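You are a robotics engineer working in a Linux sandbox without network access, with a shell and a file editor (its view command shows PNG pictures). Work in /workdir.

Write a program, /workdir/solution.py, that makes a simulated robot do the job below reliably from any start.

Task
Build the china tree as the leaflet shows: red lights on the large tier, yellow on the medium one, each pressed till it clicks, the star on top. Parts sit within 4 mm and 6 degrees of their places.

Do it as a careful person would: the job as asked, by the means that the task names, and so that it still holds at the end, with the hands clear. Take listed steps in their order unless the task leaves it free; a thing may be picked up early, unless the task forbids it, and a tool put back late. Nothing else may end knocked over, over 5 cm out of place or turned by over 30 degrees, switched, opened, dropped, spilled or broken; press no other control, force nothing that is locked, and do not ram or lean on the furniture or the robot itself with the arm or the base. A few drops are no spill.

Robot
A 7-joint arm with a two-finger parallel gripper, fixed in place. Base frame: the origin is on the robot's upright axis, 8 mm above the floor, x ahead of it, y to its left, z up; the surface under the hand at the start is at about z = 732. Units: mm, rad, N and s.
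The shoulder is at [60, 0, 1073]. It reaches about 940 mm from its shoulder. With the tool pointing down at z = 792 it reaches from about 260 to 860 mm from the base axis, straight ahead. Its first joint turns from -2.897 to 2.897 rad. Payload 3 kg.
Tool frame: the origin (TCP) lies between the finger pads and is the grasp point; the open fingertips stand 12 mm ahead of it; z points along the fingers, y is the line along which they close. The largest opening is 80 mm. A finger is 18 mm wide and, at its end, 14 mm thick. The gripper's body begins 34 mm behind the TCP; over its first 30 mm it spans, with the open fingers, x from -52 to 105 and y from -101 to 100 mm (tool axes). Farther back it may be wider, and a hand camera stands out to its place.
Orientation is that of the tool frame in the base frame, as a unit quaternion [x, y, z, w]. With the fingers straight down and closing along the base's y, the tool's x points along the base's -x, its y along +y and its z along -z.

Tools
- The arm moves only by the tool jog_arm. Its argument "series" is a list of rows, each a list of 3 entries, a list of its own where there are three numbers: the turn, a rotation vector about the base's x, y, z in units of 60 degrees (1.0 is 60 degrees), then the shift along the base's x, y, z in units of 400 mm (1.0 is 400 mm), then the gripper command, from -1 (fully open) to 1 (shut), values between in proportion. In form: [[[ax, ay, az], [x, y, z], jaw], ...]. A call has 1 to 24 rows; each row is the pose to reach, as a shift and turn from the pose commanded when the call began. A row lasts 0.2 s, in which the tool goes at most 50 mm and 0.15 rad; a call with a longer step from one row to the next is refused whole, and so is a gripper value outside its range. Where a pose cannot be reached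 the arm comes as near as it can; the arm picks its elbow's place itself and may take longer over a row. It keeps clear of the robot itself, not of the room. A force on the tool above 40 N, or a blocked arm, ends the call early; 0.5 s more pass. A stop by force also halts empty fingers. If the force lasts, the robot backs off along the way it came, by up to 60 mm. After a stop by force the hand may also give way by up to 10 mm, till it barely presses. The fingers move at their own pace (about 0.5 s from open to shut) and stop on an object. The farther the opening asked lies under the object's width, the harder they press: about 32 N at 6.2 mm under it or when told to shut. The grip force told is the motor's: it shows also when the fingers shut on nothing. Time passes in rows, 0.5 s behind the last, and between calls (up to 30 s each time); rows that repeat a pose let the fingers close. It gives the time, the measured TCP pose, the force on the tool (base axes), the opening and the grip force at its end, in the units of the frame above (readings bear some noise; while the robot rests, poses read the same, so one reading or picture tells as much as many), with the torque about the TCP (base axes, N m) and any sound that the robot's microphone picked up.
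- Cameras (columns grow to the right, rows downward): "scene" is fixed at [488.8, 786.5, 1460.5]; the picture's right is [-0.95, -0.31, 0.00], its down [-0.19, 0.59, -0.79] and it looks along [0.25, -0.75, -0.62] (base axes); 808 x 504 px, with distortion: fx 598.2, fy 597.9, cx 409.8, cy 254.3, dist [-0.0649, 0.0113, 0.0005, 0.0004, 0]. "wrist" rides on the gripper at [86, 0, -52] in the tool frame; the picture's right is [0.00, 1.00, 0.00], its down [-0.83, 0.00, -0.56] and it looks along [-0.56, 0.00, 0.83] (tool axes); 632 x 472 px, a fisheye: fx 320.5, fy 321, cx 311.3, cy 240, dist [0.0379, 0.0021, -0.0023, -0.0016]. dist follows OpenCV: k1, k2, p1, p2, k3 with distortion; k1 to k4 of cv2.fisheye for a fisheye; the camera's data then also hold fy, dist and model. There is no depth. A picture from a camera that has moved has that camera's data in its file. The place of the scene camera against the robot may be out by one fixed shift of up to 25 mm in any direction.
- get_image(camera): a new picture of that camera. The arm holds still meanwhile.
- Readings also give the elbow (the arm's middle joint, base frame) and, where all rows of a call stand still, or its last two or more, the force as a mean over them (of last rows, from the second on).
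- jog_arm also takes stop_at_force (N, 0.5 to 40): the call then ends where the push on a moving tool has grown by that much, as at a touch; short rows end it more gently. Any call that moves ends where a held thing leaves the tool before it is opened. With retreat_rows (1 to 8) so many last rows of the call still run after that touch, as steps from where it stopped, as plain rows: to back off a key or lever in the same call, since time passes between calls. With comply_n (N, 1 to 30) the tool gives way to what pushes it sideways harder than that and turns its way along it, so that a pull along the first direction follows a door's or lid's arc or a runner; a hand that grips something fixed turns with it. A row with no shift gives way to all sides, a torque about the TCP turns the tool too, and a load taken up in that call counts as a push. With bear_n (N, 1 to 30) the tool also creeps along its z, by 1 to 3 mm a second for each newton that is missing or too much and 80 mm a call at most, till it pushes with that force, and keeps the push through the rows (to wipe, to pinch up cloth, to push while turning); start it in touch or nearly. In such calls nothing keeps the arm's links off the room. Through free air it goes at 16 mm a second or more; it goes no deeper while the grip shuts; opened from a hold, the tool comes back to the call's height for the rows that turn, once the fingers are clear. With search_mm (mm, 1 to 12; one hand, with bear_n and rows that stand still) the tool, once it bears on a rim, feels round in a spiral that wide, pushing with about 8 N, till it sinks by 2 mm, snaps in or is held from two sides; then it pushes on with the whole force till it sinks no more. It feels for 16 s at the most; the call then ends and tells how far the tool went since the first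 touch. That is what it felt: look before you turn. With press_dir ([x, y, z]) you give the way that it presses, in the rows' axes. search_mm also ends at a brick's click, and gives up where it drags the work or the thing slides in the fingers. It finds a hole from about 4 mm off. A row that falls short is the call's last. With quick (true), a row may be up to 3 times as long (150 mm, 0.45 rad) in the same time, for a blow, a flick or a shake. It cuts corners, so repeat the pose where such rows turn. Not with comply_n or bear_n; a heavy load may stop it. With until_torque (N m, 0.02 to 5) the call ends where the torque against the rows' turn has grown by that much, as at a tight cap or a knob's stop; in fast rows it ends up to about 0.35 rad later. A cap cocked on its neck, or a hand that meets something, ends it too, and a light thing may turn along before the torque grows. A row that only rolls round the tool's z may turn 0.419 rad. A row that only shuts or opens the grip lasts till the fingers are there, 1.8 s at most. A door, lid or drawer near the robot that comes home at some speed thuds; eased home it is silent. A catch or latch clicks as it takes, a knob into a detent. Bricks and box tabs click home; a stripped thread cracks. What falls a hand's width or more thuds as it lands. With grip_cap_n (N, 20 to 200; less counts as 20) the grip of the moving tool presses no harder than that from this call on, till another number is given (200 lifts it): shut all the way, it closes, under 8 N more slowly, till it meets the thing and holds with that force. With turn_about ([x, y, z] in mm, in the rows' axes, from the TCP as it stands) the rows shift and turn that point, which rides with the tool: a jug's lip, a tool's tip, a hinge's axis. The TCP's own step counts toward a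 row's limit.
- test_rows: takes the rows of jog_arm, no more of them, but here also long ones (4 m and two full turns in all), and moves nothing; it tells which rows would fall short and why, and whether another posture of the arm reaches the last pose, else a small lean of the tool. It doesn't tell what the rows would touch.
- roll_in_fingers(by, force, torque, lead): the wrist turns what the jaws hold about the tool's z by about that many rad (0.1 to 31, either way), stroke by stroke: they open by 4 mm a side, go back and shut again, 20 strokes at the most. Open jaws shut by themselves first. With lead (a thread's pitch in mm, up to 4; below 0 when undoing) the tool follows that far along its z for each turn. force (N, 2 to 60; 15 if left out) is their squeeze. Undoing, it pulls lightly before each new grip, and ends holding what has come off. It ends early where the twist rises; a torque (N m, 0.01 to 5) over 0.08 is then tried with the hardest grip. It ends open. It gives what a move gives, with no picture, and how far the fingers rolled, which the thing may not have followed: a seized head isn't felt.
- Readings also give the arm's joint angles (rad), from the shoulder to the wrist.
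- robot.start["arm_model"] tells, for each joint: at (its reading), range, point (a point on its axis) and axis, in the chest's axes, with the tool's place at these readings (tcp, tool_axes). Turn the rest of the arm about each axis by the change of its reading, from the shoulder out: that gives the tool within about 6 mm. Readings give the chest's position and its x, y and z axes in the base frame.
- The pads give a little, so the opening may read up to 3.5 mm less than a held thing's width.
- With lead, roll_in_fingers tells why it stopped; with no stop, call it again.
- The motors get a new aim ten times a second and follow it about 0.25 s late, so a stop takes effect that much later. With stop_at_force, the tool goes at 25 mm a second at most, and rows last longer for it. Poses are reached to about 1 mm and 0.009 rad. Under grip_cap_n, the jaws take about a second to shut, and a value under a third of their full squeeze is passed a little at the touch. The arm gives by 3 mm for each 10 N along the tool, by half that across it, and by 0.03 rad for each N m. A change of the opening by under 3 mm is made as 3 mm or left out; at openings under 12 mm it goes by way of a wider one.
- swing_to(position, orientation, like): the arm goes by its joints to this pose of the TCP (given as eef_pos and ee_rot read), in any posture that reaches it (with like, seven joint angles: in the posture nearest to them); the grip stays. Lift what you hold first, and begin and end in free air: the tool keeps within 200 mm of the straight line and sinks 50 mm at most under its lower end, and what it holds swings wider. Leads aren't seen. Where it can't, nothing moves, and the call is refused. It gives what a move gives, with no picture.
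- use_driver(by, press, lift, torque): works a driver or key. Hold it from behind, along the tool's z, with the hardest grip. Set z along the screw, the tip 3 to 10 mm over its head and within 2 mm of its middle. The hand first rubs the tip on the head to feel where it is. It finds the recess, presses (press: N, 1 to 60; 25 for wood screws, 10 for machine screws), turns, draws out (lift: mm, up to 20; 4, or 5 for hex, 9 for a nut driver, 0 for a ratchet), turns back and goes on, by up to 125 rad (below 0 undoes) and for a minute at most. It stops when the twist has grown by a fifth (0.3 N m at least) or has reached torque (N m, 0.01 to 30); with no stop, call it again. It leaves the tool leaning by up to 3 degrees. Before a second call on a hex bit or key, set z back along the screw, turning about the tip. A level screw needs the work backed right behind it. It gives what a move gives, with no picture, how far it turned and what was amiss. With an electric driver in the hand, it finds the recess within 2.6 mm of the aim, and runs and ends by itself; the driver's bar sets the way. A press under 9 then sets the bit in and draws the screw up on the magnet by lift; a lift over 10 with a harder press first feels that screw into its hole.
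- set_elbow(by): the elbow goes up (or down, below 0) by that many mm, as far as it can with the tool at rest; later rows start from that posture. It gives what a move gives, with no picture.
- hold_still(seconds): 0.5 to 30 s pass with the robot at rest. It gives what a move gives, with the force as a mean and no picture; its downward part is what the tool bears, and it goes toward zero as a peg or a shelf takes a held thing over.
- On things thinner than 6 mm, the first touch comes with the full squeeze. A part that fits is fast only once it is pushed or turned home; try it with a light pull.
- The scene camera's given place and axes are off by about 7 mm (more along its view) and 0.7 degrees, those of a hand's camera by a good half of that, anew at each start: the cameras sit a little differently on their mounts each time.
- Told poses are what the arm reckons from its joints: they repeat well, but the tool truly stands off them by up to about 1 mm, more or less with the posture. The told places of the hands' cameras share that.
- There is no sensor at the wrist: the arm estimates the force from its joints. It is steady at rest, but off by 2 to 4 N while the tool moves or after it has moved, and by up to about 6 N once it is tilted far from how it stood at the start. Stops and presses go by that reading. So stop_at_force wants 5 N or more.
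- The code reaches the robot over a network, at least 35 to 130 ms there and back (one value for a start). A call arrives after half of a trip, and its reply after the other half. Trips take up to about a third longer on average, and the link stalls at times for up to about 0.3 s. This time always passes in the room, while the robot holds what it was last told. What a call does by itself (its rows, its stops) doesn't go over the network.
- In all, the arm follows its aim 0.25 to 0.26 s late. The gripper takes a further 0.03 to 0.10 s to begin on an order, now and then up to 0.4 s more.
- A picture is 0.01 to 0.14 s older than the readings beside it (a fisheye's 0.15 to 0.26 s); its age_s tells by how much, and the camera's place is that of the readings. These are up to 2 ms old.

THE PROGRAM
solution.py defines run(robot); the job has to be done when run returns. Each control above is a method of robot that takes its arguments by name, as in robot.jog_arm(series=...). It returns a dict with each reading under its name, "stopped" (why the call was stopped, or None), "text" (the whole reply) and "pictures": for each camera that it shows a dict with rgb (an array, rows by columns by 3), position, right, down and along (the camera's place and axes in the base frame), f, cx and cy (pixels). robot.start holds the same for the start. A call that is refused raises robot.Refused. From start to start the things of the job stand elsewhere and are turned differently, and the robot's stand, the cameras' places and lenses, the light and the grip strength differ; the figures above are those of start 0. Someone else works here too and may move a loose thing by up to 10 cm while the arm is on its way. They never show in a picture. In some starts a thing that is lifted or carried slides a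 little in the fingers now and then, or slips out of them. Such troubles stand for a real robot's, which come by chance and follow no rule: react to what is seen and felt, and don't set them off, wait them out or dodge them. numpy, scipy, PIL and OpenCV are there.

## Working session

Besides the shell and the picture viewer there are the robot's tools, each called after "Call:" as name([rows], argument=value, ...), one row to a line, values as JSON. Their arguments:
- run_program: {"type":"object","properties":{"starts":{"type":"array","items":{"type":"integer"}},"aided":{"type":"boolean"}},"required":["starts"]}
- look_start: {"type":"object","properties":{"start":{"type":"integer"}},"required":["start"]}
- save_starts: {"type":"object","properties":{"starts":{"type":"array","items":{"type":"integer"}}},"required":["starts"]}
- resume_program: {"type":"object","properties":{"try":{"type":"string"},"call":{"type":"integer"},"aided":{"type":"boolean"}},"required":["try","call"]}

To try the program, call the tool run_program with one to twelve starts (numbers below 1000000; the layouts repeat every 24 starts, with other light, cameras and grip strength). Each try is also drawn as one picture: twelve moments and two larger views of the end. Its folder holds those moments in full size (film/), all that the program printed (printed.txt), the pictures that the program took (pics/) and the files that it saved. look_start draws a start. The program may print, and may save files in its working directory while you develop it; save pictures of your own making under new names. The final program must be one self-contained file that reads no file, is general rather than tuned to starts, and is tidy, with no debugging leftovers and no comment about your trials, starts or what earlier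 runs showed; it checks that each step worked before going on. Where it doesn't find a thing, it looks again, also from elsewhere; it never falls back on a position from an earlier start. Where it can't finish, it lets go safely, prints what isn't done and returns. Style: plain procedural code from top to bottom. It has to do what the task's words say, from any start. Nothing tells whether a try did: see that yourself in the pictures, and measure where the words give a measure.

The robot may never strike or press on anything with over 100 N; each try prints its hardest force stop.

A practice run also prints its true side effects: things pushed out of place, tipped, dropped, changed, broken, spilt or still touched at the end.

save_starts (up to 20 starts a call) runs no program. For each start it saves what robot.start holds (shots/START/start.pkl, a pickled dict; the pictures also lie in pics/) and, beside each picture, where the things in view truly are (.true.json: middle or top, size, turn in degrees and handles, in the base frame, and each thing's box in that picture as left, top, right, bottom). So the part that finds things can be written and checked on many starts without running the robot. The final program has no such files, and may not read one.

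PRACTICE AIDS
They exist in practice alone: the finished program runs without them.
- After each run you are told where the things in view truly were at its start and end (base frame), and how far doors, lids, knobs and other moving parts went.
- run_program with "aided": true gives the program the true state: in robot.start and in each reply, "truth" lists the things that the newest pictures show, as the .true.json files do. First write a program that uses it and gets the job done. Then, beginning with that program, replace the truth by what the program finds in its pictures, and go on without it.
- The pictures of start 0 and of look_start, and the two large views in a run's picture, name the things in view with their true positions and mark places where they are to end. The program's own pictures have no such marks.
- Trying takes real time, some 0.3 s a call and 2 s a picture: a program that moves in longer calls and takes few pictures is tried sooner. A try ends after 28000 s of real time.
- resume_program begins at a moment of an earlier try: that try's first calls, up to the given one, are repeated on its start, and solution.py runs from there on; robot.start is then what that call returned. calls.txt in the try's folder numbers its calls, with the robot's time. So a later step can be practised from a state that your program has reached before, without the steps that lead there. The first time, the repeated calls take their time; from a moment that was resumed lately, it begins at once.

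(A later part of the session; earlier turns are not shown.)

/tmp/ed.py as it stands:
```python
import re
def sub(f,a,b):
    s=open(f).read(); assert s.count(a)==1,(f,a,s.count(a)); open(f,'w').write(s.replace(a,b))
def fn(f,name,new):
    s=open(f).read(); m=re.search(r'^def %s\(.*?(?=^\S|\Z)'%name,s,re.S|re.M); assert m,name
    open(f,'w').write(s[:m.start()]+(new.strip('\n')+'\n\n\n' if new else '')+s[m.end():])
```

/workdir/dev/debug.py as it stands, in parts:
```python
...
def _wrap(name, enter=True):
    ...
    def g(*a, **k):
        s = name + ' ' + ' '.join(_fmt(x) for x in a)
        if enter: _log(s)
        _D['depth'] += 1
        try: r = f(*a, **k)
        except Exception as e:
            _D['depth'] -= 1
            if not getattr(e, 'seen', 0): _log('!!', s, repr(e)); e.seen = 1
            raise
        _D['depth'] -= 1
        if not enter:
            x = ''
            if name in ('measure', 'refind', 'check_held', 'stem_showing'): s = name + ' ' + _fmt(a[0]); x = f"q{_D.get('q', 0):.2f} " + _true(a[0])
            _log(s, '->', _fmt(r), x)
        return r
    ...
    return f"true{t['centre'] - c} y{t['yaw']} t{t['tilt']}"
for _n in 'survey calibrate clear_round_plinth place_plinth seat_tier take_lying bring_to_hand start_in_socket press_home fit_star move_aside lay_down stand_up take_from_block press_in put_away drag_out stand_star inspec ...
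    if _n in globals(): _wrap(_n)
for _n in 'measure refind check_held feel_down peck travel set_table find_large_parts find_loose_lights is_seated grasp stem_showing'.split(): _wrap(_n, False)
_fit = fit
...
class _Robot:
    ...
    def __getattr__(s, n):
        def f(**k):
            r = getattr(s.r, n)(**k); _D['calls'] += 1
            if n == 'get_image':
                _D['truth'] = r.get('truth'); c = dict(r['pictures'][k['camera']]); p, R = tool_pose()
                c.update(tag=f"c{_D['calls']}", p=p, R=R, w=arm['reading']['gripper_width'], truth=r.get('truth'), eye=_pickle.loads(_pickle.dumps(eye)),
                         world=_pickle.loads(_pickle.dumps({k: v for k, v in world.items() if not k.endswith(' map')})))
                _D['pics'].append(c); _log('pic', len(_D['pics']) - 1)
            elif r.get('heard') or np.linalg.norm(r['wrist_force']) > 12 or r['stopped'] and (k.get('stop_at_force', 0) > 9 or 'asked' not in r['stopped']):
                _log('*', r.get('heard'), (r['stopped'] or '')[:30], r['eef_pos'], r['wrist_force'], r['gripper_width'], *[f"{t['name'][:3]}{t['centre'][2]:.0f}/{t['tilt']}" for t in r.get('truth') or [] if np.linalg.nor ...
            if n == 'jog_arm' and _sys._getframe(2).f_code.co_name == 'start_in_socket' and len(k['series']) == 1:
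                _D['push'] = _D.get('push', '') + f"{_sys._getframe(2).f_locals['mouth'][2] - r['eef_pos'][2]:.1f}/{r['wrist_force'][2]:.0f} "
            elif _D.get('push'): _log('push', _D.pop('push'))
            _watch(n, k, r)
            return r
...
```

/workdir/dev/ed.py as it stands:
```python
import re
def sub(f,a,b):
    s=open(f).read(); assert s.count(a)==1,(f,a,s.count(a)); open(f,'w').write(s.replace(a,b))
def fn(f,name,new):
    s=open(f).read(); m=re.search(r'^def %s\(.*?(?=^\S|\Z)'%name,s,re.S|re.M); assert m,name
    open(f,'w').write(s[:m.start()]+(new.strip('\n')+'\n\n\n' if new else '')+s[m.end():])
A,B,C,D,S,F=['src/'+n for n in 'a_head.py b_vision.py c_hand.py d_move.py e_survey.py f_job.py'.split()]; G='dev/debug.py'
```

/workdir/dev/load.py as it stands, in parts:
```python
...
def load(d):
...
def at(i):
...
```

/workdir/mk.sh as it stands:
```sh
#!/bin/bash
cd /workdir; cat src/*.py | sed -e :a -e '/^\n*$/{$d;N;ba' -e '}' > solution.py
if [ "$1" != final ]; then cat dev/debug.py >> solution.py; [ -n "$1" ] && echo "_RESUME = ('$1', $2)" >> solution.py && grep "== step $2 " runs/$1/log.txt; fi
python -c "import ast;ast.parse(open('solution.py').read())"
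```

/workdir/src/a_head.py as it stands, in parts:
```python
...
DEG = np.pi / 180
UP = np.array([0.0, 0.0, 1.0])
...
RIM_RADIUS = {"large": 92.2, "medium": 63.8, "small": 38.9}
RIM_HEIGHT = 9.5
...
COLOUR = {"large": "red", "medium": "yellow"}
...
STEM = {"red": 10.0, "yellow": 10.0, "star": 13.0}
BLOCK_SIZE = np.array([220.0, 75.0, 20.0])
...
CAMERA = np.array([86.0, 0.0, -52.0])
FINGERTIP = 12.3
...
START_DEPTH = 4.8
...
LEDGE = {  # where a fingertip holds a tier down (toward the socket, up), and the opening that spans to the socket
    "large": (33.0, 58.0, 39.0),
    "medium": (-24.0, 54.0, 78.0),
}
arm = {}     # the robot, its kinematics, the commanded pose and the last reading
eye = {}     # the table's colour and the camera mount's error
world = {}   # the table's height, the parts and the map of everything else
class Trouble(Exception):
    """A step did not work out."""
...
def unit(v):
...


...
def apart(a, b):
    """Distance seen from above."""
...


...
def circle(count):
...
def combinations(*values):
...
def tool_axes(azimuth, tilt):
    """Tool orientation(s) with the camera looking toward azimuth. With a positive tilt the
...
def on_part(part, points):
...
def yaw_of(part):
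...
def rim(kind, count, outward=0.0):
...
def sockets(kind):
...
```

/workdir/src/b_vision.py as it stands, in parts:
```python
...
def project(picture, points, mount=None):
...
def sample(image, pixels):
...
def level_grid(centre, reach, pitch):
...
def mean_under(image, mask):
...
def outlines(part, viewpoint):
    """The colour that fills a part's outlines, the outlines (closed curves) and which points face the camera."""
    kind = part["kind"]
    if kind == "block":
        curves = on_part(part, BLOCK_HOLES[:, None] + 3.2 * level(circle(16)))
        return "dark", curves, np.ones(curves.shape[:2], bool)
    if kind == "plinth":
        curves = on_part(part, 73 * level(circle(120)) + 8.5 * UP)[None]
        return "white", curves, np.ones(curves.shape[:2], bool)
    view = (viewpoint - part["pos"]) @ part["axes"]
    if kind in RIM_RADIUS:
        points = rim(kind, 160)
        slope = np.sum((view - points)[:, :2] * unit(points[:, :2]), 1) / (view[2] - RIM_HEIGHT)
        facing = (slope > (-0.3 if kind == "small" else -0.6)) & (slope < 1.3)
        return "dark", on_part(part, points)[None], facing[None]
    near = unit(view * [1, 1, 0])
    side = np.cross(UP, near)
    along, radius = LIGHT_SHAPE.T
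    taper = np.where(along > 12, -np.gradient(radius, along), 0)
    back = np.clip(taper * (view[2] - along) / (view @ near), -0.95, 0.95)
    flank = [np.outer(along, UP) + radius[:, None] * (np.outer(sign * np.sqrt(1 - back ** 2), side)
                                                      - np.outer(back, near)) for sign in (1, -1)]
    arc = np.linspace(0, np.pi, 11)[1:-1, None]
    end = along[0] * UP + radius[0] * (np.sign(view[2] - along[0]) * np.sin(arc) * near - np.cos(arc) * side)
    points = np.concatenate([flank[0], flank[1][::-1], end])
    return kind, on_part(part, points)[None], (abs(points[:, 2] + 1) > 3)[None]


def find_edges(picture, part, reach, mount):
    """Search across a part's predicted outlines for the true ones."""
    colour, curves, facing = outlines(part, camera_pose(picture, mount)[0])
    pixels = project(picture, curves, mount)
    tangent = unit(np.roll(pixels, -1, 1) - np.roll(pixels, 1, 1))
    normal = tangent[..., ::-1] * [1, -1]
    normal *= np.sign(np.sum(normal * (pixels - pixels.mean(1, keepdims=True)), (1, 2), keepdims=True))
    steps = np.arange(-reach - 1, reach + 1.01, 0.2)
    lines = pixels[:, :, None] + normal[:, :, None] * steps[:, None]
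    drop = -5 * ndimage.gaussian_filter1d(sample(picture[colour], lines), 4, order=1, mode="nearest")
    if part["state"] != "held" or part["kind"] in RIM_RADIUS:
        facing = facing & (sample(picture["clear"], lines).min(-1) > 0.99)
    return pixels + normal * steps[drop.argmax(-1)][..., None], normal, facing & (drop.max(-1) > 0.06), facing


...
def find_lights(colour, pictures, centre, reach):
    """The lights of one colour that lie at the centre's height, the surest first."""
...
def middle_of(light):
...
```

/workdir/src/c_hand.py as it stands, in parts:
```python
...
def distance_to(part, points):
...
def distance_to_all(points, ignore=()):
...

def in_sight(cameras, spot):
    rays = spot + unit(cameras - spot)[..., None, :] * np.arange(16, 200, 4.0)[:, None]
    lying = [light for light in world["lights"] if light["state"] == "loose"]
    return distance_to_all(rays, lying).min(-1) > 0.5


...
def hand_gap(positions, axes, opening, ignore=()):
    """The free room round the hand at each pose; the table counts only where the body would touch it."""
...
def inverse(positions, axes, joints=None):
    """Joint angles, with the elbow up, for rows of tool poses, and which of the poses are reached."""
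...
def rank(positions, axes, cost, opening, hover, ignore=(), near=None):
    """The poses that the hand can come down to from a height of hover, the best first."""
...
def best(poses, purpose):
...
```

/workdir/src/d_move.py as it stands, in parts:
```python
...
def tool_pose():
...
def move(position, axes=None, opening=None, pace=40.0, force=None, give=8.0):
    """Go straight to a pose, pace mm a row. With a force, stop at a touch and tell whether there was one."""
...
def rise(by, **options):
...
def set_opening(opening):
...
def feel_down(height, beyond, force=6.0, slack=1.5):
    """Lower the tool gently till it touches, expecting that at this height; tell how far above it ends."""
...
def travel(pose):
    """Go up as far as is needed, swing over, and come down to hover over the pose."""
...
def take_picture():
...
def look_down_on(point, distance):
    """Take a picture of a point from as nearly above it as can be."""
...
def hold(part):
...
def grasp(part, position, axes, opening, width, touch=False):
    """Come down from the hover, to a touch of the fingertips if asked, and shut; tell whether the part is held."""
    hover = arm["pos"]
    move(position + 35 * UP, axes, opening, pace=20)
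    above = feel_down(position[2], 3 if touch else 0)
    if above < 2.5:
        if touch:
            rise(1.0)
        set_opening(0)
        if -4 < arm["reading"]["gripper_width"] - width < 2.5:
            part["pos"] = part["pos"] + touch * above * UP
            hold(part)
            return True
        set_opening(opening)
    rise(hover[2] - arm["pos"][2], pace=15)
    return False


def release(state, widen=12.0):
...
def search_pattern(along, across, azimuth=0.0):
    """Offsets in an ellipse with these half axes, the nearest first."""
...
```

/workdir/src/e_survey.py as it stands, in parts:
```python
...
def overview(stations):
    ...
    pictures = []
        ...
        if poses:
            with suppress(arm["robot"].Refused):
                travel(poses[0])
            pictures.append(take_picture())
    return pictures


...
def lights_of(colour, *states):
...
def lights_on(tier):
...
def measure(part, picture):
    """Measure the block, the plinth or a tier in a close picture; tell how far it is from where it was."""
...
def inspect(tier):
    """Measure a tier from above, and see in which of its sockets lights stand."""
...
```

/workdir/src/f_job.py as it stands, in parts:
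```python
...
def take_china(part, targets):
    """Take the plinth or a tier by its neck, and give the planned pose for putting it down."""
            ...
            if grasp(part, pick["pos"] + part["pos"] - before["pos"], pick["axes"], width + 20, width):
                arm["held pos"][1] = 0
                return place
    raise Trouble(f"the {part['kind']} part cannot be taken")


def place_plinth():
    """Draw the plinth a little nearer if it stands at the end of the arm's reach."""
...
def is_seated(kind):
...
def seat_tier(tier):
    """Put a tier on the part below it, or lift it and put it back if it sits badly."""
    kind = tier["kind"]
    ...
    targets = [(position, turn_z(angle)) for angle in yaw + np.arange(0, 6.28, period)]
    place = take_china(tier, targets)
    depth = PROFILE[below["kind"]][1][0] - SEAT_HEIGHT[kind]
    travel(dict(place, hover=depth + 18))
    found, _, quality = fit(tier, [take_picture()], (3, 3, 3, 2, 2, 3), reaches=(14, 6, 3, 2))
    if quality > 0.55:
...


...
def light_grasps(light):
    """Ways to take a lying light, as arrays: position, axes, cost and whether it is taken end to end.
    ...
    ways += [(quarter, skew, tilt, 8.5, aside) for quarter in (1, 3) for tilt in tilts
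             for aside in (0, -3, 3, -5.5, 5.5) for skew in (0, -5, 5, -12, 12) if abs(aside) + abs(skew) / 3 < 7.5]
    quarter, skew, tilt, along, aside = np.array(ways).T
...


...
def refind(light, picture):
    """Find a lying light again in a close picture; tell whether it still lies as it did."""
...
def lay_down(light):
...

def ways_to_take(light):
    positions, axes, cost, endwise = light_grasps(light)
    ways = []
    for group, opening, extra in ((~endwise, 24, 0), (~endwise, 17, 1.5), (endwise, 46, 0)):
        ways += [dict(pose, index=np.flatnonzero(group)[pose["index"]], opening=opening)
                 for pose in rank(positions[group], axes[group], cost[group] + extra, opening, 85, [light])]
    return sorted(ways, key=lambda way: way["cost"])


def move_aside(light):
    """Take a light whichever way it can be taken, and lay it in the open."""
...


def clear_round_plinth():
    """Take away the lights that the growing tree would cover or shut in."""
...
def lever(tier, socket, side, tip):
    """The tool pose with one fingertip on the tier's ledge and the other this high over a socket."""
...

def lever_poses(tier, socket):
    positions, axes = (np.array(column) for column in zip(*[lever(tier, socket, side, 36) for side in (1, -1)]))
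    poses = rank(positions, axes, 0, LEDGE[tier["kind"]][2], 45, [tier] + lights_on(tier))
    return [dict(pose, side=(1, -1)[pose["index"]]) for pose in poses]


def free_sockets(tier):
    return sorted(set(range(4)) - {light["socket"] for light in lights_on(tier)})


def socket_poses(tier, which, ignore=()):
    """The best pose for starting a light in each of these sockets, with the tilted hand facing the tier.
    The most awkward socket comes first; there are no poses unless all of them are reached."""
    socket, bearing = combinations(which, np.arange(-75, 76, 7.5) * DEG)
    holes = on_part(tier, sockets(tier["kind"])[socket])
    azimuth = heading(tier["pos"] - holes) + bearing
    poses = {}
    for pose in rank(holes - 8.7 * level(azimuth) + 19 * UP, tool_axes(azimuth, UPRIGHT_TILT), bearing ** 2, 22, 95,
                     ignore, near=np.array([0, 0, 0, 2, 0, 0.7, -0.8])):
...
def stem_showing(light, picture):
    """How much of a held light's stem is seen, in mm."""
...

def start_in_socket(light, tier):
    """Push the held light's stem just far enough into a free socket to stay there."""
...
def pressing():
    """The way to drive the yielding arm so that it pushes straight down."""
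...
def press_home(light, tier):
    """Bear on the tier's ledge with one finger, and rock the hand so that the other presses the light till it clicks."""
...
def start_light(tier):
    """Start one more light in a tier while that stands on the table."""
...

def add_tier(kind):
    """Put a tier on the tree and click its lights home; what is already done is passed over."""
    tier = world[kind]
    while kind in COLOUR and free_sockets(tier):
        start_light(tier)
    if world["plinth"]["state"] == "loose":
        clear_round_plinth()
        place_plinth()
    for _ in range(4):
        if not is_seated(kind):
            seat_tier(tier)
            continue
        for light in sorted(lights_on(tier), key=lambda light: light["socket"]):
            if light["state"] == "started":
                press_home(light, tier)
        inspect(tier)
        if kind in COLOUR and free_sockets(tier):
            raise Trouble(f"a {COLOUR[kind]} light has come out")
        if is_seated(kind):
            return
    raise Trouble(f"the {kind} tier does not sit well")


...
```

View /workdir/v/s.png

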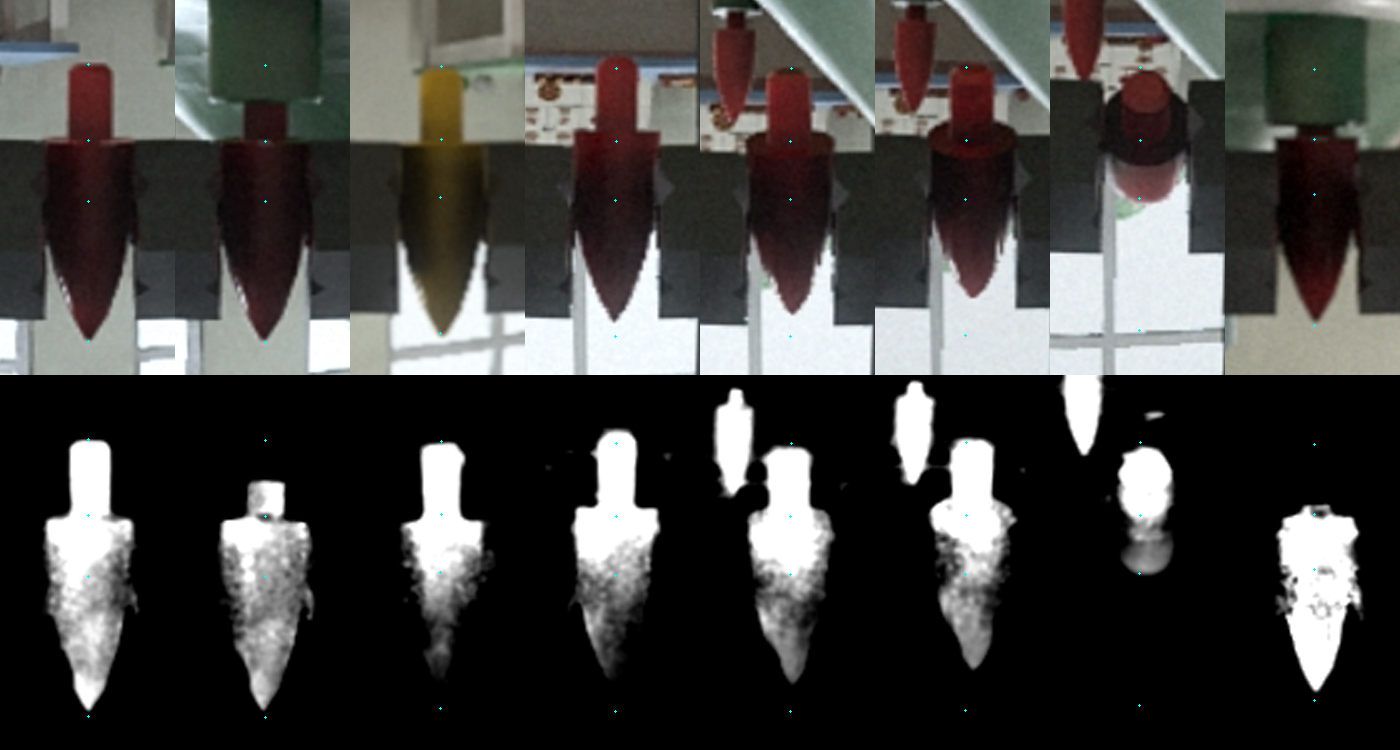

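```bash
cd /workdir && cat > /tmp/p.py <<'E'
exec(open('dev/ed.py').read())
fn(F,'check_held','''
def check_held(light, picture):
    """Find a held light's stem in a picture, and allow for any slide in the fingers."""
    shifts = level_grid(0, 13, 0.2)[..., :2] @ [tool_pose()[1][:, 1], light["axes"][:, 2]]
    seen = sample(picture[light["kind"]], project(picture, on_part(light, -5 * UP) + shifts))
    aside, along, _ = np.moveaxis(abs(level_grid(0, 5.6, 0.2)), -1, 0)
    score = mean_under(seen, (aside < 3.1) & (along < 5.1)) - mean_under(seen, (aside > 3.1) & (along < 5.1))
    score[abs(shifts @ tool_pose()[1][:, 1]) > 2] = 0
    shift = shifts.reshape(-1, 3)[score.argmax()]
    if score.max() < 0.3 or np.linalg.norm(shift) > 6:
        raise Trouble(f"a {light['kind']} light has slid in the fingers")
    light["pos"] = light["pos"] + shift
    hold(light)
    return shift, score.max()
''')
E
python /tmp/p.py
cat > /tmp/t.py <<'E'
exec(open('dev/load.py').read())
import re,os
A=[];Pr=[]
for f in sorted(glob.glob('runs/03[1-3]*/log.txt')):
    run=f.split('/')[1]; load(run); last=None; o=[]
    for l in open(f):
        m=re.search(r' pic (\d+)',l)
        if m: last=int(m.group(1))
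        elif ' push ' in l:
            d=[float(x.split('/')[0]) for x in l.split()[2:]]
            if len(d)>2 and d[-1]>3.8: Pr.append((d[0],d[1]-d[0],d[2]-d[0]))
        elif 'check_held' in l:
            pic=at(last); L=[x for x in world['lights'] if x['state']=='held'][0]
            T=min([x for x in P[last]['truth'] if L['kind'] in x['name']],key=lambda x:np.linalg.norm(x['centre']-middle_of(L)))
            old=np.array([float(x) for x in re.search(r'@\[([^]]*)\]',l).group(1).split()])
            p,R=tool_pose(); L['pos']=L['pos']-R[:,1]*((L['pos']-p)@R[:,1])
            try: s,q=check_held(L,pic)
            except Trouble: o.append(f"{last}:X t{T['tilt']}"); continue
            if T['tilt']<4: A.append((q,s@R[:,1],(L['pos']-old)@R[:,1],(L['pos']-old)[2],middle_of(L)[2]-T['centre'][2]))
            if q<0.7 or T['tilt']>3: o.append(f"{last}:{q:.2f}t{T['tilt']}")
    if o: print(run,' '.join(o))
print(np.percentile(A,[0,10,50,90,100],axis=0).T); print(np.percentile(Pr,[0,3,10,50,100],axis=0).T)
load('033_start18')
for l in lights_of('red','loose'):
    m=middle_of(l); print(m,len(ways_to_take(l)),(m-world['block']['pos'])@world['block']['axes'],l['axes'][:,2]@world['block']['axes'])
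    pos,ax,cost,end=light_grasps(l)
    for g,o in ((end,46),(~end,17)): print(hand_gap(pos[g],ax[g],o,[l]).max(),hand_gap(pos[g],ax[g],o,[l,world['star']]).max())
E
python /tmp/t.py
```

```text
032_start8 15:0.67t1
033_start13 26:0.78t19 27:0.77t23 28:0.78t24 29:0.76t28 30:0.65t35 31:0.65t37 32:0.73t55 33:0.80t58 34:0.71t65 35:0.71t65 36:0.70t65 37:0.71t65 38:0.70t66
033_start8 16:0.61t0
[[ 0.61  0.8   0.85  0.88  0.9 ]
 [-0.8  -0.2   0.2   0.4   0.8 ]
 [-1.3  -0.38 -0.05  0.41  0.89]
 [-0.32 -0.02  0.17  0.49  1.69]
 [-0.48 -0.07  0.47  1.19  1.7 ]]
[[-1.5  -0.8  -0.6  -0.2   0.6 ]
 [ 0.    0.3   0.5   1.2   2.5 ]
 [ 0.4   1.34  1.6   2.4   3.6 ]]
[ 494.44 -123.25  737.7 ] 0 [ 93.96 -47.96   6.22] [-0.95  0.3   0.  ]
-0.6655229311281161 -0.6655229311281161
-7.234141354758842 -7.228508851522703
[473.44  21.5  737.7 ] 53 [-51.79 -60.17   6.42] [ 0.4   0.92 -0.  ]
-7.06919979174738 -7.06919979174738
11.620081451700713 11.620081451700713
```

```bash
cd /workdir && cat > /tmp/p.py <<'E'
exec(open('dev/ed.py').read())
sub(F,'''    hold(light)
    return shift, score.max()
''','''    hold(light)
''')
sub(F,'(3, 3, 3, 2, 2, 3), reaches=(14','(3, 3, 3, 0, 0, 3), reaches=(14')
sub(F,'''                arm["held pos"][1] = 0
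''','')
sub(D,'''            part["pos"] = part["pos"] + touch * above * UP
''','''            part["pos"] = part["pos"] + touch * above * UP + (tool_pose()[0] - part["pos"]) @ axes[:, 1] * axes[:, 1] * (width != 37)
''')
sub(D,''' + (tool_pose()[0] - part["pos"]) @ axes[:, 1] * axes[:, 1] * (width != 37)
''','''
            part["pos"] += (tool_pose()[0] - middle_of(part)) @ axes[:, 1] * axes[:, 1]
''')
sub(F,'for aside in (0, -3, 3, -5.5, 5.5) for skew in (0, -5, 5, -12, 12) if abs(aside) + abs(skew) / 3 < 7.5]',
 'for aside in np.linspace(-5.6, 5.6, 9) for skew in range(-18, 19, 6) if abs(aside) + abs(skew) / 3 < 7.7]')
fn(F,'start_in_socket','''
def push_in(mouth):
    """Push a held light down from a socket's mouth in small steps, unless it stands on the rim; tell how deep it goes."""
    feel_down(mouth[2] + 1.5, 0)
    unloaded, depths = arm["reading"]["wrist_force"][2], []
    for step in range(12):
        depths.append(mouth[2] - tool_pose()[0][2])
        stuck = step == 3 and depths[3] - depths[1] < 0.6 or arm["reading"]["wrist_force"][2] - unloaded > 12
        if stuck or depths[-1] > START_DEPTH - 0.4:
            break
        move(arm["pos"] + min(1.6, START_DEPTH + 0.3 - depths[-1]) * pressing(), give=15)
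    move(arm["pos"] - (tool_pose()[0][2] - arm["pos"][2]) * pressing())
    return depths[-1]


def start_in_socket(light, tier):
    """Push the held light's stem just far enough into a free socket to stay there."""
    for _ in range(3):
        pose = best(socket_poses(tier, free_sockets(tier)), "reach a socket")
        travel(pose)
        picture = take_picture()
        if measure(tier, picture) < 5:
            break
    hole, clicks = on_part(tier, sockets(tier["kind"])[pose["socket"]]), arm["clicks"]
    for offset in search_pattern(5, 1.7, pose["azimuth"]):
        check_held(light, picture)
        mouth = tool_pose()[0] + hole - light["pos"] + offset + STEM[light["kind"]] * UP
        move(mouth + 25 * UP, pace=20)
        depth = push_in(mouth)
        if depth > START_DEPTH - 1 and stem_showing(light, take_picture()) < 7.5:
            release("fitted" if arm["clicks"] > clicks else "started", 9)
            light.update(pos=hole, axes=np.eye(3), holder=tier["kind"], socket=pose["socket"])
            return rise(35, pace=10)
        move(mouth + 25 * UP, pace=5)
        if abs(depth) > 2:
            break
        picture = take_picture()
    raise Trouble(f"a {light['kind']} light does not go into its socket")
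''')
fn(F,'refind','''
def approach(light, pose):
    """Hover over a grasp and find the lying light again; tell whether it still lies as it did."""
    camera = pose["pos"] + pose["hover"] * UP + pose["axes"] @ CAMERA
    hidden = not all(in_sight(camera, on_part(light, along * UP), room) for along, room in ((-9, 2), (7, 5), (26, 1)))
    if not hidden:
        travel(pose)
    picture = look_down_on(middle_of(light), 200) if hidden else take_picture()
    others = [middle_of(other) for other in lights_of(light["kind"]) if other is not light]
    found = [new for new in find_lights(light["kind"], [picture], middle_of(light), 140)
             if all(apart(middle_of(new), other) > 8 for other in others)]
    if not found:
        raise Trouble(f"a {light['kind']} light is not where it was")
    new = min(found, key=lambda new: apart(middle_of(new), middle_of(light)))
    same = apart(middle_of(new), middle_of(light)) < 4 and new["axes"][:, 2] @ light["axes"][:, 2] > np.cos(9 * DEG)
    light.update(pos=new["pos"], axes=new["axes"])
    if same and hidden:
        travel(pose)
    return same
''')
sub(F,'''        travel(poses[0])
        if refind(light, take_picture()):''','''        if approach(light, poses[0]):''')
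fn(C,'in_sight','''
def in_sight(camera, spot, room=0.5):
    """Whether the line from the camera to a spot passes everything but the lying lights with this much room."""
    ray = spot + np.outer(np.arange(8, 200, 3), unit(camera - spot))
    return distance_to_all(ray, [light for light in world["lights"] if light["state"] == "loose"]).min() > room
''')
fn(F,'move_aside','''
def shift_block(light):
    """Draw the block a little away from a light that lies against it, with the fingertips on its top."""
    block = world["block"]
    beside = (middle_of(light) - block["pos"]) @ block["axes"] * [1, 1, 0]
    away = block["axes"] @ unit(np.clip(beside, -BLOCK_SIZE / 2, BLOCK_SIZE / 2) - beside)
    along, azimuth = combinations([0, -26, 12], yaw_of(block) + circle(8))
    positions = on_part(block, np.outer(along, [1, 0, 0]) + (BLOCK_SIZE[2] + FINGERTIP) * UP)
    pose = best(rank(positions, tool_axes(azimuth, 0), abs(along) / 20, 30, 60, [block]), "shift the block")
    travel(pose)
    rise(-40, opening=30, pace=10)
    if abs(feel_down(pose["pos"][2], 4)) < 3:
        block["shifted"] = True
        move(arm["pos"] + 5 * pressing())
        move(arm["pos"] + 27 * away * [1, 1, 0], pace=3, give=20)
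    rise(65, pace=15)
    set_opening(80)
    block["pos"] = block["pos"] + 25 * away * [1, 1, 0] * block.get("shifted", 0)
    measure(block, take_picture())


def move_aside(light):
    """Take a light whichever way it can be taken, and lay it in the open."""
    block = world["block"]
    for tries in range(6):
        against_block = distance_to(block, middle_of(light)) < 25 and light["pos"][2] < world["table"] + 12
        if against_block and "shifted" not in block and (tries == 3 or not ways_to_take(light)):
            shift_block(light)
        pose = best(ways_to_take(light), f"take a {light['kind']} light")
        if approach(light, pose):
            ways = [way for way in ways_to_take(light) if np.trace(way["axes"].T @ pose["axes"]) > 2.7]
            if ways and grasp(light, ways[0]["pos"], ways[0]["axes"], ways[0]["opening"], ways[0]["width"], touch=True):
                return lay_down(light)
    raise Trouble(f"a {light['kind']} light cannot be taken")
''')
fn(F,'ways_to_take','''
def ways_to_take(light):
    positions, axes, cost, endwise = light_grasps(light)
    ways = []
    for group, opening, width, extra in ((~endwise, 24, 12.4, 0), (~endwise, 17, 12.4, 1.5), (endwise, 46, 37, 0)):
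        ways += [dict(pose, opening=opening, width=width)
                 for pose in rank(positions[group], axes[group], cost[group] + extra, opening, 85, [light])]
    return sorted(ways, key=lambda way: way["cost"])
''')
fn(F,'lever_poses','''
def lever_poses(tier, socket):
    """Poses from which the hand can rock onto the light in a socket."""
    poses, ignore = [], [world[tier["kind"]], *lights_on(tier)]
    for side in (1, -1):
        positions, axes = (np.array(column) for column in zip(*[lever(tier, socket, side, tip) for tip in (36, 24)]))
        for pose in rank(positions[:1], axes[:1], 0, LEDGE[tier["kind"]][2], 45, ignore):
            rocked, reached = inverse(positions[1:] - 12 * UP, axes[1:], pose["joints"][None])
            if reached[0] and rocked[0, 3] > 0.75:
                poses.append(dict(pose, side=side))
    return sorted(poses, key=lambda pose: pose["cost"])


def ready_to_press(tier):
    """The tier's lights that have not clicked yet and can be reached."""
    return [light for light in sorted(lights_on(tier), key=lambda light: light["socket"])
            if light["state"] == "started" and lever_poses(tier, light["socket"])]
''')
sub(F,'''    place = take_china(tier, targets)
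    depth''','''    counts = [len(ready_to_press(dict(tier, pos=position, axes=axes))) for _, axes in targets]
    targets = [target for target, count in zip(targets, counts) if count == max(counts)]
    place = take_china(tier, targets)
    depth''')
sub(F,'put it back if it sits badly.','put it back if it sits badly or has to be turned.')
fn(F,'add_tier','''
def add_tier(kind):
    """Put a tier on the tree and click its lights home; what is already done is passed over."""
    tier = world[kind]
    while kind in COLOUR and free_sockets(tier):
        start_light(tier)
    if world["plinth"]["state"] == "loose":
        clear_round_plinth()
        place_plinth()
    for _ in range(5):
        if is_seated(kind):
            for light in ready_to_press(tier):
                press_home(light, tier)
            inspect(tier)
            if kind in COLOUR and free_sockets(tier):
                raise Trouble(f"a {COLOUR[kind]} light has come out")
            if is_seated(kind) and all(light["state"] == "fitted" for light in lights_on(tier)):
                return
        seat_tier(tier)
    raise Trouble(f"the {kind} tier cannot be finished")
''')
s=open(B).read(); i=s.index('    if kind in RIM_RADIUS:\n        points = rim(kind, 160)'); j=s.index('def find_edges')
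open(B,'w').write(s[:i]+'''    points = rim(kind, 160)
    slope = np.sum((view - points)[:, :2] * unit(points[:, :2]), 1) / (view[2] - RIM_HEIGHT)
    facing = (slope > (-0.3 if kind == "small" else -0.6)) & (slope < 1.3)
    return "dark", on_part(part, points)[None], facing[None]


'''+s[j:])
sub(B,'''    if part["state"] != "held" or part["kind"] in RIM_RADIUS:
        facing''','''    facing''')
sub(G,"'measure refind check_held","'measure approach check_held")
sub(G,"('measure', 'refind',","('measure', 'approach',")
sub(G,"== 'start_in_socket' and","== 'push_in' and")
sub(G,"drag_out","shift_block")
E
python /tmp/p.py && ./mk.sh && python - <<'E'
exec(open('/workdir/dev/load.py').read())
load('033_start18'); t=time.time(); print([len(ways_to_take(l)) for l in lights_of('red','loose')],time.time()-t)
load('033_start8')
T=world['large']
for l in lights_on(T): l['state']='started'
o=unit((T['pos']-arm['shoulder'])*[1,1,0]); r=apart(T['pos'],arm['shoulder'])
for k in ('plinth',): world[k]['pos']=world[k]['pos']+[3000,0,0]
print([(int(r+d),len(ready_to_press(dict(T,pos=T['pos']+d*o)))) for d in range(-50,20,10)])
E
```

```text
[2, 53] 0.17507505416870117
[(701, 4), (711, 4), (721, 4), (731, 2), (741, 2), (751, 2), (761, 2)]
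```

Call:
run_program(starts=[3,8,12,18,20,21,22,23], aided=true)

```text
start 3: the program ran to its end; ended at 878 s after 586 calls; force stops 2, the hardest at 40 N; side effects: none; picture: runs/034_start3/film.png
truly, at the start (base frame, mm): china tree plinth middle [291.0, 582.0, 777.0], turned 155.0 degrees; large tree tier middle [118.0, 803.0, 772.0], turned -54.0 degrees; medium tree tier middle [545.0, 548.0, 770.0], turned -35.0 degrees; small tree tier middle [619.0, 407.0, 775.0], turned -40.0 degrees; tree star middle [520.0, 347.0, 774.0], turned -40.0 degrees; red tree light middle [371.0, 686.0, 739.0], turned 154.0 degrees; red tree light middle [345.0, 272.0, 739.0], turned 84.0 degrees; red tree light middle [728.0, 459.0, 739.0], turned -119.0 degrees; yellow tree light middle [382.0, 337.0, 739.0], turned 48.0 degrees; yellow tree light middle [460.0, 728.0, 739.0], turned -66.0 degrees; yellow tree light middle [405.0, 757.0, 739.0], turned -156.0 degrees; yellow tree light middle [706.0, 325.0, 739.0], turned 60.0 degrees; drilled teak block middle [457.0, 400.0, 743.0], turned -40.0 degrees
truly, at the end (base frame, mm): china tree plinth middle [291.0, 582.0, 777.0], turned 155.0 degrees; large tree tier middle [291.0, 583.0, 806.0], turned -22.0 degrees; medium tree tier middle [292.0, 583.0, 862.0], turned -21.0 degrees; small tree tier middle [293.0, 584.0, 921.0], turned -21.0 degrees; tree star middle [293.0, 584.0, 984.0], turned -21.0 degrees; red tree light middle [373.0, 618.0, 800.0], turned 62.0 degrees; red tree light middle [326.0, 501.0, 800.0], turned -82.0 degrees; red tree light middle [209.0, 547.0, 800.0], turned 173.0 degrees; red tree light middle [256.0, 664.0, 800.0], turned 136.0 degrees; yellow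 tree light middle [314.0, 641.0, 859.0], turned 25.0 degrees; yellow tree light middle [234.0, 606.0, 858.0], turned 173.0 degrees; yellow tree light middle [269.0, 525.0, 858.0], turned -126.0 degrees; yellow tree light middle [349.0, 561.0, 858.0], turned 16.0 degrees; drilled teak block middle [457.0, 400.0, 743.0], turned -40.0 degrees
The tree is built.

start 8: the program ran to its end; ended at 850 s after 576 calls; force stops 1, the hardest at 40 N; side effects: none; picture: runs/034_start8/film.png
truly, at the start (base frame, mm): china tree plinth middle [482.0, 673.0, 780.0], turned 37.0 degrees; large tree tier middle [179.0, 794.0, 776.0], turned 143.0 degrees; medium tree tier middle [625.0, 558.0, 774.0], turned -38.0 degrees; small tree tier middle [777.0, 473.0, 779.0], turned 129.0 degrees; tree star middle [615.0, 374.0, 777.0], turned -38.0 degrees; red tree light middle [330.0, 632.0, 743.0], turned 106.0 degrees; red tree light middle [300.0, 471.0, 743.0], turned 174.0 degrees; red tree light middle [237.0, 557.0, 743.0], turned 25.0 degrees; red tree light middle [353.0, 548.0, 743.0], turned 144.0 degrees; yellow tree light middle [385.0, 491.0, 743.0], turned 19.0 degrees; yellow tree light middle [425.0, 242.0, 743.0], turned -61.0 degrees; yellow tree light middle [529.0, 317.0, 743.0], turned 137.0 degrees; yellow tree light middle [354.0, 400.0, 743.0], turned -100.0 degrees
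truly, at the end (base frame, mm): china tree plinth middle [461.0, 637.0, 780.0], turned 37.0 degrees; large tree tier middle [462.0, 638.0, 810.0], turned 148.0 degrees; medium tree tier middle [462.0, 638.0, 866.0], turned -32.0 degrees; small tree tier middle [464.0, 638.0, 925.0], turned 148.0 degrees; tree star middle [464.0, 638.0, 987.0], turned 58.0 degrees; red tree light middle [442.0, 725.0, 804.0], turned 157.0 degrees; red tree light middle [375.0, 618.0, 804.0], turned 177.0 degrees; red tree light middle [481.0, 551.0, 804.0], turned -107.0 degrees; red tree light middle [548.0, 658.0, 804.0], turned 42.0 degrees; yellow tree light middle [410.0, 671.0, 862.0], turned 154.0 degrees; yellow tree light middle [495.0, 691.0, 862.0], turned 103.0 degrees; yellow tree light middle [515.0, 605.0, 862.0], turned -16.0 degrees; yellow tree light middle [429.0, 585.0, 862.0], turned -47.0 degrees; drilled teak block middle [551.0, 424.0, 747.0], turned -38.0 degrees
The tree is built.

start 12: the program ran to its end; ended at 1002 s after 678 calls; force stops 1, the hardest at 40 N; side effects: none; picture: runs/034_start12/film.png
truly, at the start (base frame, mm): china tree plinth middle [693.0, 271.0, 782.0], turned -92.0 degrees; large tree tier middle [719.0, 592.0, 777.0], turned 122.0 degrees; medium tree tier middle [755.0, 88.0, 775.0], turned -98.0 degrees; small tree tier middle [829.0, -88.0, 780.0], turned 96.0 degrees; tree star middle [584.0, -22.0, 779.0], turned -92.0 degrees; red tree light middle [540.0, 12.0, 744.0], turned 172.0 degrees; red tree light middle [350.0, 123.0, 744.0], turned 177.0 degrees; red tree light middle [652.0, -106.0, 744.0], turned 88.0 degrees; red tree light middle [647.0, 72.0, 744.0], turned 79.0 degrees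; yellow tree light middle [751.0, 385.0, 744.0], turned 24.0 degrees; yellow tree light middle [691.0, 402.0, 744.0], turned 98.0 degrees; yellow tree light middle [503.0, 168.0, 744.0], turned -12.0 degrees; yellow tree light middle [585.0, 331.0, 744.0], turned -119.0 degrees
truly, at the end (base frame, mm): large tree tier middle [739.0, 275.0, 811.0], turned -158.0 degrees; medium tree tier middle [740.0, 275.0, 867.0], turned -68.0 degrees; small tree tier middle [741.0, 274.0, 926.0], turned 112.0 degrees; tree star middle [741.0, 274.0, 989.0], turned -68.0 degrees; red tree light middle [705.0, 192.0, 805.0], turned -99.0 degrees; red tree light middle [773.0, 357.0, 805.0], turned 50.0 degrees; red tree light middle [657.0, 309.0, 805.0], turned 112.0 degrees; red tree light middle [821.0, 240.0, 805.0], turned -9.0 degrees; yellow tree light middle [797.0, 298.0, 863.0], turned 42.0 degrees; yellow tree light middle [764.0, 217.0, 863.0], turned -114.0 degrees; yellow tree light middle [682.0, 251.0, 863.0], turned -176.0 degrees; china tree leaflet middle [984.0, 508.0, 871.0], turned -91.0 degrees
The tree is built.

start 18: the program ran to its end; ended at 969 s after 686 calls; force stops 3, the hardest at 40 N; side effects: none; picture: runs/034_start18/film.png
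truly, at the start (base frame, mm): china tree plinth middle [437.0, 232.0, 775.0], turned 16.0 degrees; large tree tier middle [513.0, 529.0, 771.0], turned 77.0 degrees; medium tree tier middle [741.0, 61.0, 769.0], turned 148.0 degrees; small tree tier middle [673.0, -180.0, 774.0], turned -96.0 degrees; tree star middle [542.0, -110.0, 772.0], turned -86.0 degrees; red tree light middle [493.0, -124.0, 738.0], turned 76.0 degrees; red tree light middle [595.0, 174.0, 738.0], turned 122.0 degrees; red tree light middle [472.0, 20.0, 738.0], turned -109.0 degrees; red tree light middle [335.0, 81.0, 738.0], turned 45.0 degrees; yellow tree light middle [620.0, 324.0, 738.0], turned 145.0 degrees; yellow tree light middle [413.0, -12.0, 738.0], turned 158.0 degrees; yellow tree light middle [400.0, 100.0, 738.0], turned 82.0 degrees; yellow tree light middle [591.0, 4.0, 738.0], turned -113.0 degrees
truly, at the end (base frame, mm): china tree plinth middle [437.0, 232.0, 775.0], turned 16.0 degrees; large tree tier middle [438.0, 232.0, 805.0], turned 122.0 degrees; medium tree tier middle [439.0, 232.0, 861.0], turned -148.0 degrees; small tree tier middle [440.0, 233.0, 920.0], turned -58.0 degrees; tree star middle [515.0, -111.0, 772.0], turned -86.0 degrees; red tree light middle [525.0, 212.0, 799.0], turned 32.0 degrees; red tree light middle [351.0, 252.0, 799.0], turned 128.0 degrees; red tree light middle [418.0, 145.0, 799.0], turned -58.0 degrees; yellow tree light middle [387.0, 200.0, 857.0], turned -127.0 degrees; yellow tree light middle [492.0, 265.0, 857.0], turned -23.0 degrees; yellow tree light middle [406.0, 285.0, 857.0], turned -155.0 degrees; yellow tree light middle [472.0, 179.0, 857.0], turned -42.0 degrees; drilled teak block middle [510.0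, -29.0, 742.0], turned -86.0 degrees
the medium tier with the yellow lights: the yellow part slipped out of the fingers
the star: the star part cannot be taken from the block
the star: the star part cannot be taken from the block
the star: the star part cannot be taken from the block
the star: the star part cannot be taken from the block
Not done: the star

start 20: the program ran to its end; ended at 847 s after 581 calls; force stops 0; side effects: none; picture: runs/034_start20/film.png
truly, at the start (base frame, mm): china tree plinth middle [598.0, 168.0, 791.0], turned 94.0 degrees; large tree tier middle [654.0, 418.0, 786.0], turned -22.0 degrees; medium tree tier middle [748.0, -39.0, 784.0], turned -86.0 degrees; small tree tier middle [734.0, -307.0, 789.0], turned 108.0 degrees; tree star middle [609.0, -166.0, 788.0], turned -89.0 degrees; red tree light middle [810.0, 147.0, 753.0], turned -116.0 degrees; red tree light middle [508.0, 56.0, 753.0], turned -85.0 degrees; red tree light middle [491.0, 200.0, 753.0], turned 111.0 degrees; red tree light middle [520.0, -57.0, 753.0], turned -122.0 degrees; yellow tree light middle [511.0, -140.0, 753.0], turned 48.0 degrees; yellow tree light middle [738.0, 202.0, 753.0], turned 133.0 degrees; yellow tree light middle [692.0, -159.0, 753.0], turned 55.0 degrees; yellow tree light middle [760.0, 126.0, 753.0], turned -159.0 degrees; drilled teak block middle [607.0, -84.0, 757.0], turned -89.0 degrees
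truly, at the end (base frame, mm): china tree plinth middle [598.0, 168.0, 791.0], turned 94.0 degrees; large tree tier middle [598.0, 168.0, 820.0], turned 17.0 degrees; medium tree tier middle [599.0, 168.0, 876.0], turned -71.0 degrees; small tree tier middle [600.0, 168.0, 935.0], turned 154.0 degrees; tree star middle [600.0, 167.0, 998.0], turned -71.0 degrees; red tree light middle [520.0, 210.0, 814.0], turned 115.0 degrees; red tree light middle [677.0, 126.0, 814.0], turned 25.0 degrees; red tree light middle [556.0, 89.0, 814.0], turned -89.0 degrees; red tree light middle [640.0, 246.0, 814.0], turned 71.0 degrees; yellow tree light middle [658.0, 188.0, 872.0], turned 65.0 degrees; yellow tree light middle [541.0, 148.0, 872.0], turned -86.0 degrees; yellow tree light middle [620.0, 109.0, 872.0], turned -27.0 degrees; yellow tree light middle [579.0, 226.0, 872.0], turned 120.0 degrees; drilled teak block middle [607.0, -84.0, 757.0], turned -89.0 degrees
The tree is built.

start 21: the program ran to its end; ended at 800 s after 547 calls; force stops 0; side effects: none; picture: runs/034_start21/film.png
truly, at the start (base frame, mm): china tree plinth middle [363.0, 597.0, 791.0], turned -38.0 degrees; large tree tier middle [181.0, 786.0, 786.0], turned 21.0 degrees; medium tree tier middle [565.0, 544.0, 784.0], turned -39.0 degrees; small tree tier middle [775.0, 510.0, 789.0], turned 157.0 degrees; tree star middle [557.0, 333.0, 787.0], turned -44.0 degrees; red tree light middle [713.0, 278.0, 753.0], turned 111.0 degrees; red tree light middle [313.0, 320.0, 753.0], turned -162.0 degrees; red tree light middle [403.0, 719.0, 753.0], turned -75.0 degrees; red tree light middle [318.0, 461.0, 753.0], turned -30.0 degrees; yellow tree light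 middle [433.0, 221.0, 753.0], turned 116.0 degrees; yellow tree light middle [271.0, 414.0, 753.0], turned 16.0 degrees; yellow tree light middle [443.0, 308.0, 753.0], turned -160.0 degrees; yellow tree light middle [219.0, 520.0, 753.0], turned -168.0 degrees; drilled teak block middle [498.0, 390.0, 757.0], turned -44.0 degrees
truly, at the end (base frame, mm): china tree plinth middle [363.0, 597.0, 791.0], turned -38.0 degrees; large tree tier middle [363.0, 598.0, 820.0], turned -27.0 degrees; medium tree tier middle [105.0, 501.0, 784.0], turned -2.0 degrees; small tree tier middle [775.0, 510.0, 789.0], turned 157.0 degrees; tree star middle [557.0, 333.0, 787.0], turned -44.0 degrees; red tree light middle [335.0, 683.0, 814.0], turned 76.0 degrees; red tree light middle [448.0, 626.0, 814.0], turned -175.0 degrees; red tree light middle [279.0, 570.0, 814.0], turned -179.0 degrees; red tree light middle [391.0, 513.0, 814.0], turned -116.0 degrees; yellow tree light middle [102.0, 439.0, 785.0], turned -65.0 degrees; yellow tree light middle [307.0, 509.0, 753.0], turned 58.0 degrees; yellow tree light middle [43.0, 503.0, 785.0], turned 118.0 degrees; yellow tree light middle [107.0, 564.0, 785.0], turned -78.0 degrees
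the large tier with the red lights: the red part slipped out of the fingers
the large tier with the red lights: the red part slipped out of the fingers
the large tier with the red lights: the yellow part slipped out of the fingers
the medium tier with the yellow lights: no room or reach to take a yellow light
the medium tier with the yellow lights: no room or reach to take a yellow light
the medium tier with the yellow lights: no room or reach to take a yellow light
the medium tier with the yellow lights: no room or reach to take a yellow light
Not done: the medium tier with the yellow lights, the small tier, the star

start 22: the program ran to its end; ended at 921 s after 758 calls; force stops 0; side effects: none; picture: runs/034_start22/film.png
truly, at the start (base frame, mm): china tree plinth middle [691.0, 163.0, 788.0], turned 179.0 degrees; large tree tier middle [652.0, 489.0, 783.0], turned 141.0 degrees; medium tree tier middle [720.0, -33.0, 781.0], turned -84.0 degrees; small tree tier middle [784.0, -242.0, 786.0], turned -161.0 degrees; tree star middle [538.0, -149.0, 785.0], turned -90.0 degrees; red tree light middle [544.0, -235.0, 750.0], turned 172.0 degrees; red tree light middle [570.0, 111.0, 750.0], turned 57.0 degrees; red tree light middle [839.0, 185.0, 750.0], turned -94.0 degrees; red tree light middle [338.0, 56.0, 750.0], turned -121.0 degrees; yellow tree light middle [771.0, 288.0, 750.0], turned 22.0 degrees; yellow tree light middle [487.0, 138.0, 750.0], turned 128.0 degrees; yellow tree light middle [871.0, 109.0, 750.0], turned -81.0 degrees; yellow tree light middle [580.0, 240.0, 750.0], turned 76.0 degrees
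truly, at the end (base frame, mm): large tree tier middle [416.0, 364.0, 783.0], turned 178.0 degrees; medium tree tier middle [720.0, -33.0, 781.0], turned -84.0 degrees; tree star middle [538.0, -149.0, 785.0], turned -90.0 degrees; red tree light middle [564.0, -311.0, 750.0], turned 120.0 degrees; red tree light middle [338.0, 56.0, 750.0], turned -121.0 degrees; yellow tree light middle [771.0, 288.0, 750.0], turned 22.0 degrees; yellow tree light middle [487.0, 138.0, 750.0], turned 128.0 degrees; drilled teak block middle [538.0, -67.0, 754.0], turned -90.0 degrees; christmas card middle [972.0, -348.0, 804.0], turned -112.0 degrees
the large tier with the red lights: a red light does not go into its socket
the large tier with the red lights: a red light does not go into its socket
the large tier with the red lights: a red light does not go into its socket
the large tier with the red lights: a red light does not go into its socket
Not done: the large tier with the red lights, the medium tier with the yellow lights, the small tier, the star

start 23: the program ran to its end; ended at 849 s after 600 calls; force stops 0; side effects: none; picture: runs/034_start23/film.png
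truly, at the start (base frame, mm): china tree plinth middle [534.0, 602.0, 776.0], turned 127.0 degrees; large tree tier middle [176.0, 688.0, 771.0], turned -22.0 degrees; medium tree tier middle [728.0, 484.0, 769.0], turned 114.0 degrees; small tree tier middle [706.0, 119.0, 774.0], turned 163.0 degrees; tree star middle [600.0, 240.0, 772.0], turned -50.0 degrees; red tree light middle [462.0, 127.0, 738.0], turned -45.0 degrees; red tree light middle [600.0, 413.0, 738.0], turned 120.0 degrees; red tree light middle [409.0, 267.0, 738.0], turned -106.0 degrees; red tree light middle [304.0, 415.0, 738.0], turned -36.0 degrees; yellow tree light middle [364.0, 398.0, 738.0], turned 31.0 degrees; yellow tree light middle [424.0, 521.0, 738.0], turned 57.0 degrees; yellow tree light middle [686.0, 316.0, 738.0], turned 161.0 degrees; yellow tree light middle [358.0, 491.0, 738.0], turned -73.0 degrees; drilled teak block middle [547.0, 302.0, 742.0], turned -50.0 degrees
truly, at the end (base frame, mm): large tree tier middle [510.0, 569.0, 805.0], turned 142.0 degrees; medium tree tier middle [510.0, 570.0, 861.0], turned 52.0 degrees; small tree tier middle [511.0, 571.0, 920.0], turned -173.0 degrees; tree star middle [512.0, 571.0, 983.0], turned -38.0 degrees; red tree light middle [599.0, 580.0, 799.0], turned -38.0 degrees; red tree light middle [422.0, 558.0, 799.0], turned -128.0 degrees; red tree light middle [499.0, 657.0, 799.0], turned 125.0 degrees; red tree light middle [521.0, 481.0, 799.0], turned -98.0 degrees; yellow tree light middle [472.0, 521.0, 857.0], turned -145.0 degrees; yellow tree light middle [461.0, 608.0, 857.0], turned 155.0 degrees; yellow tree light middle [559.0, 532.0, 857.0], turned -82.0 degrees; yellow tree light middle [548.0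, 619.0, 857.0], turned 5.0 degrees
the large tier with the red lights: a red light is not where it was
The tree is built.
```

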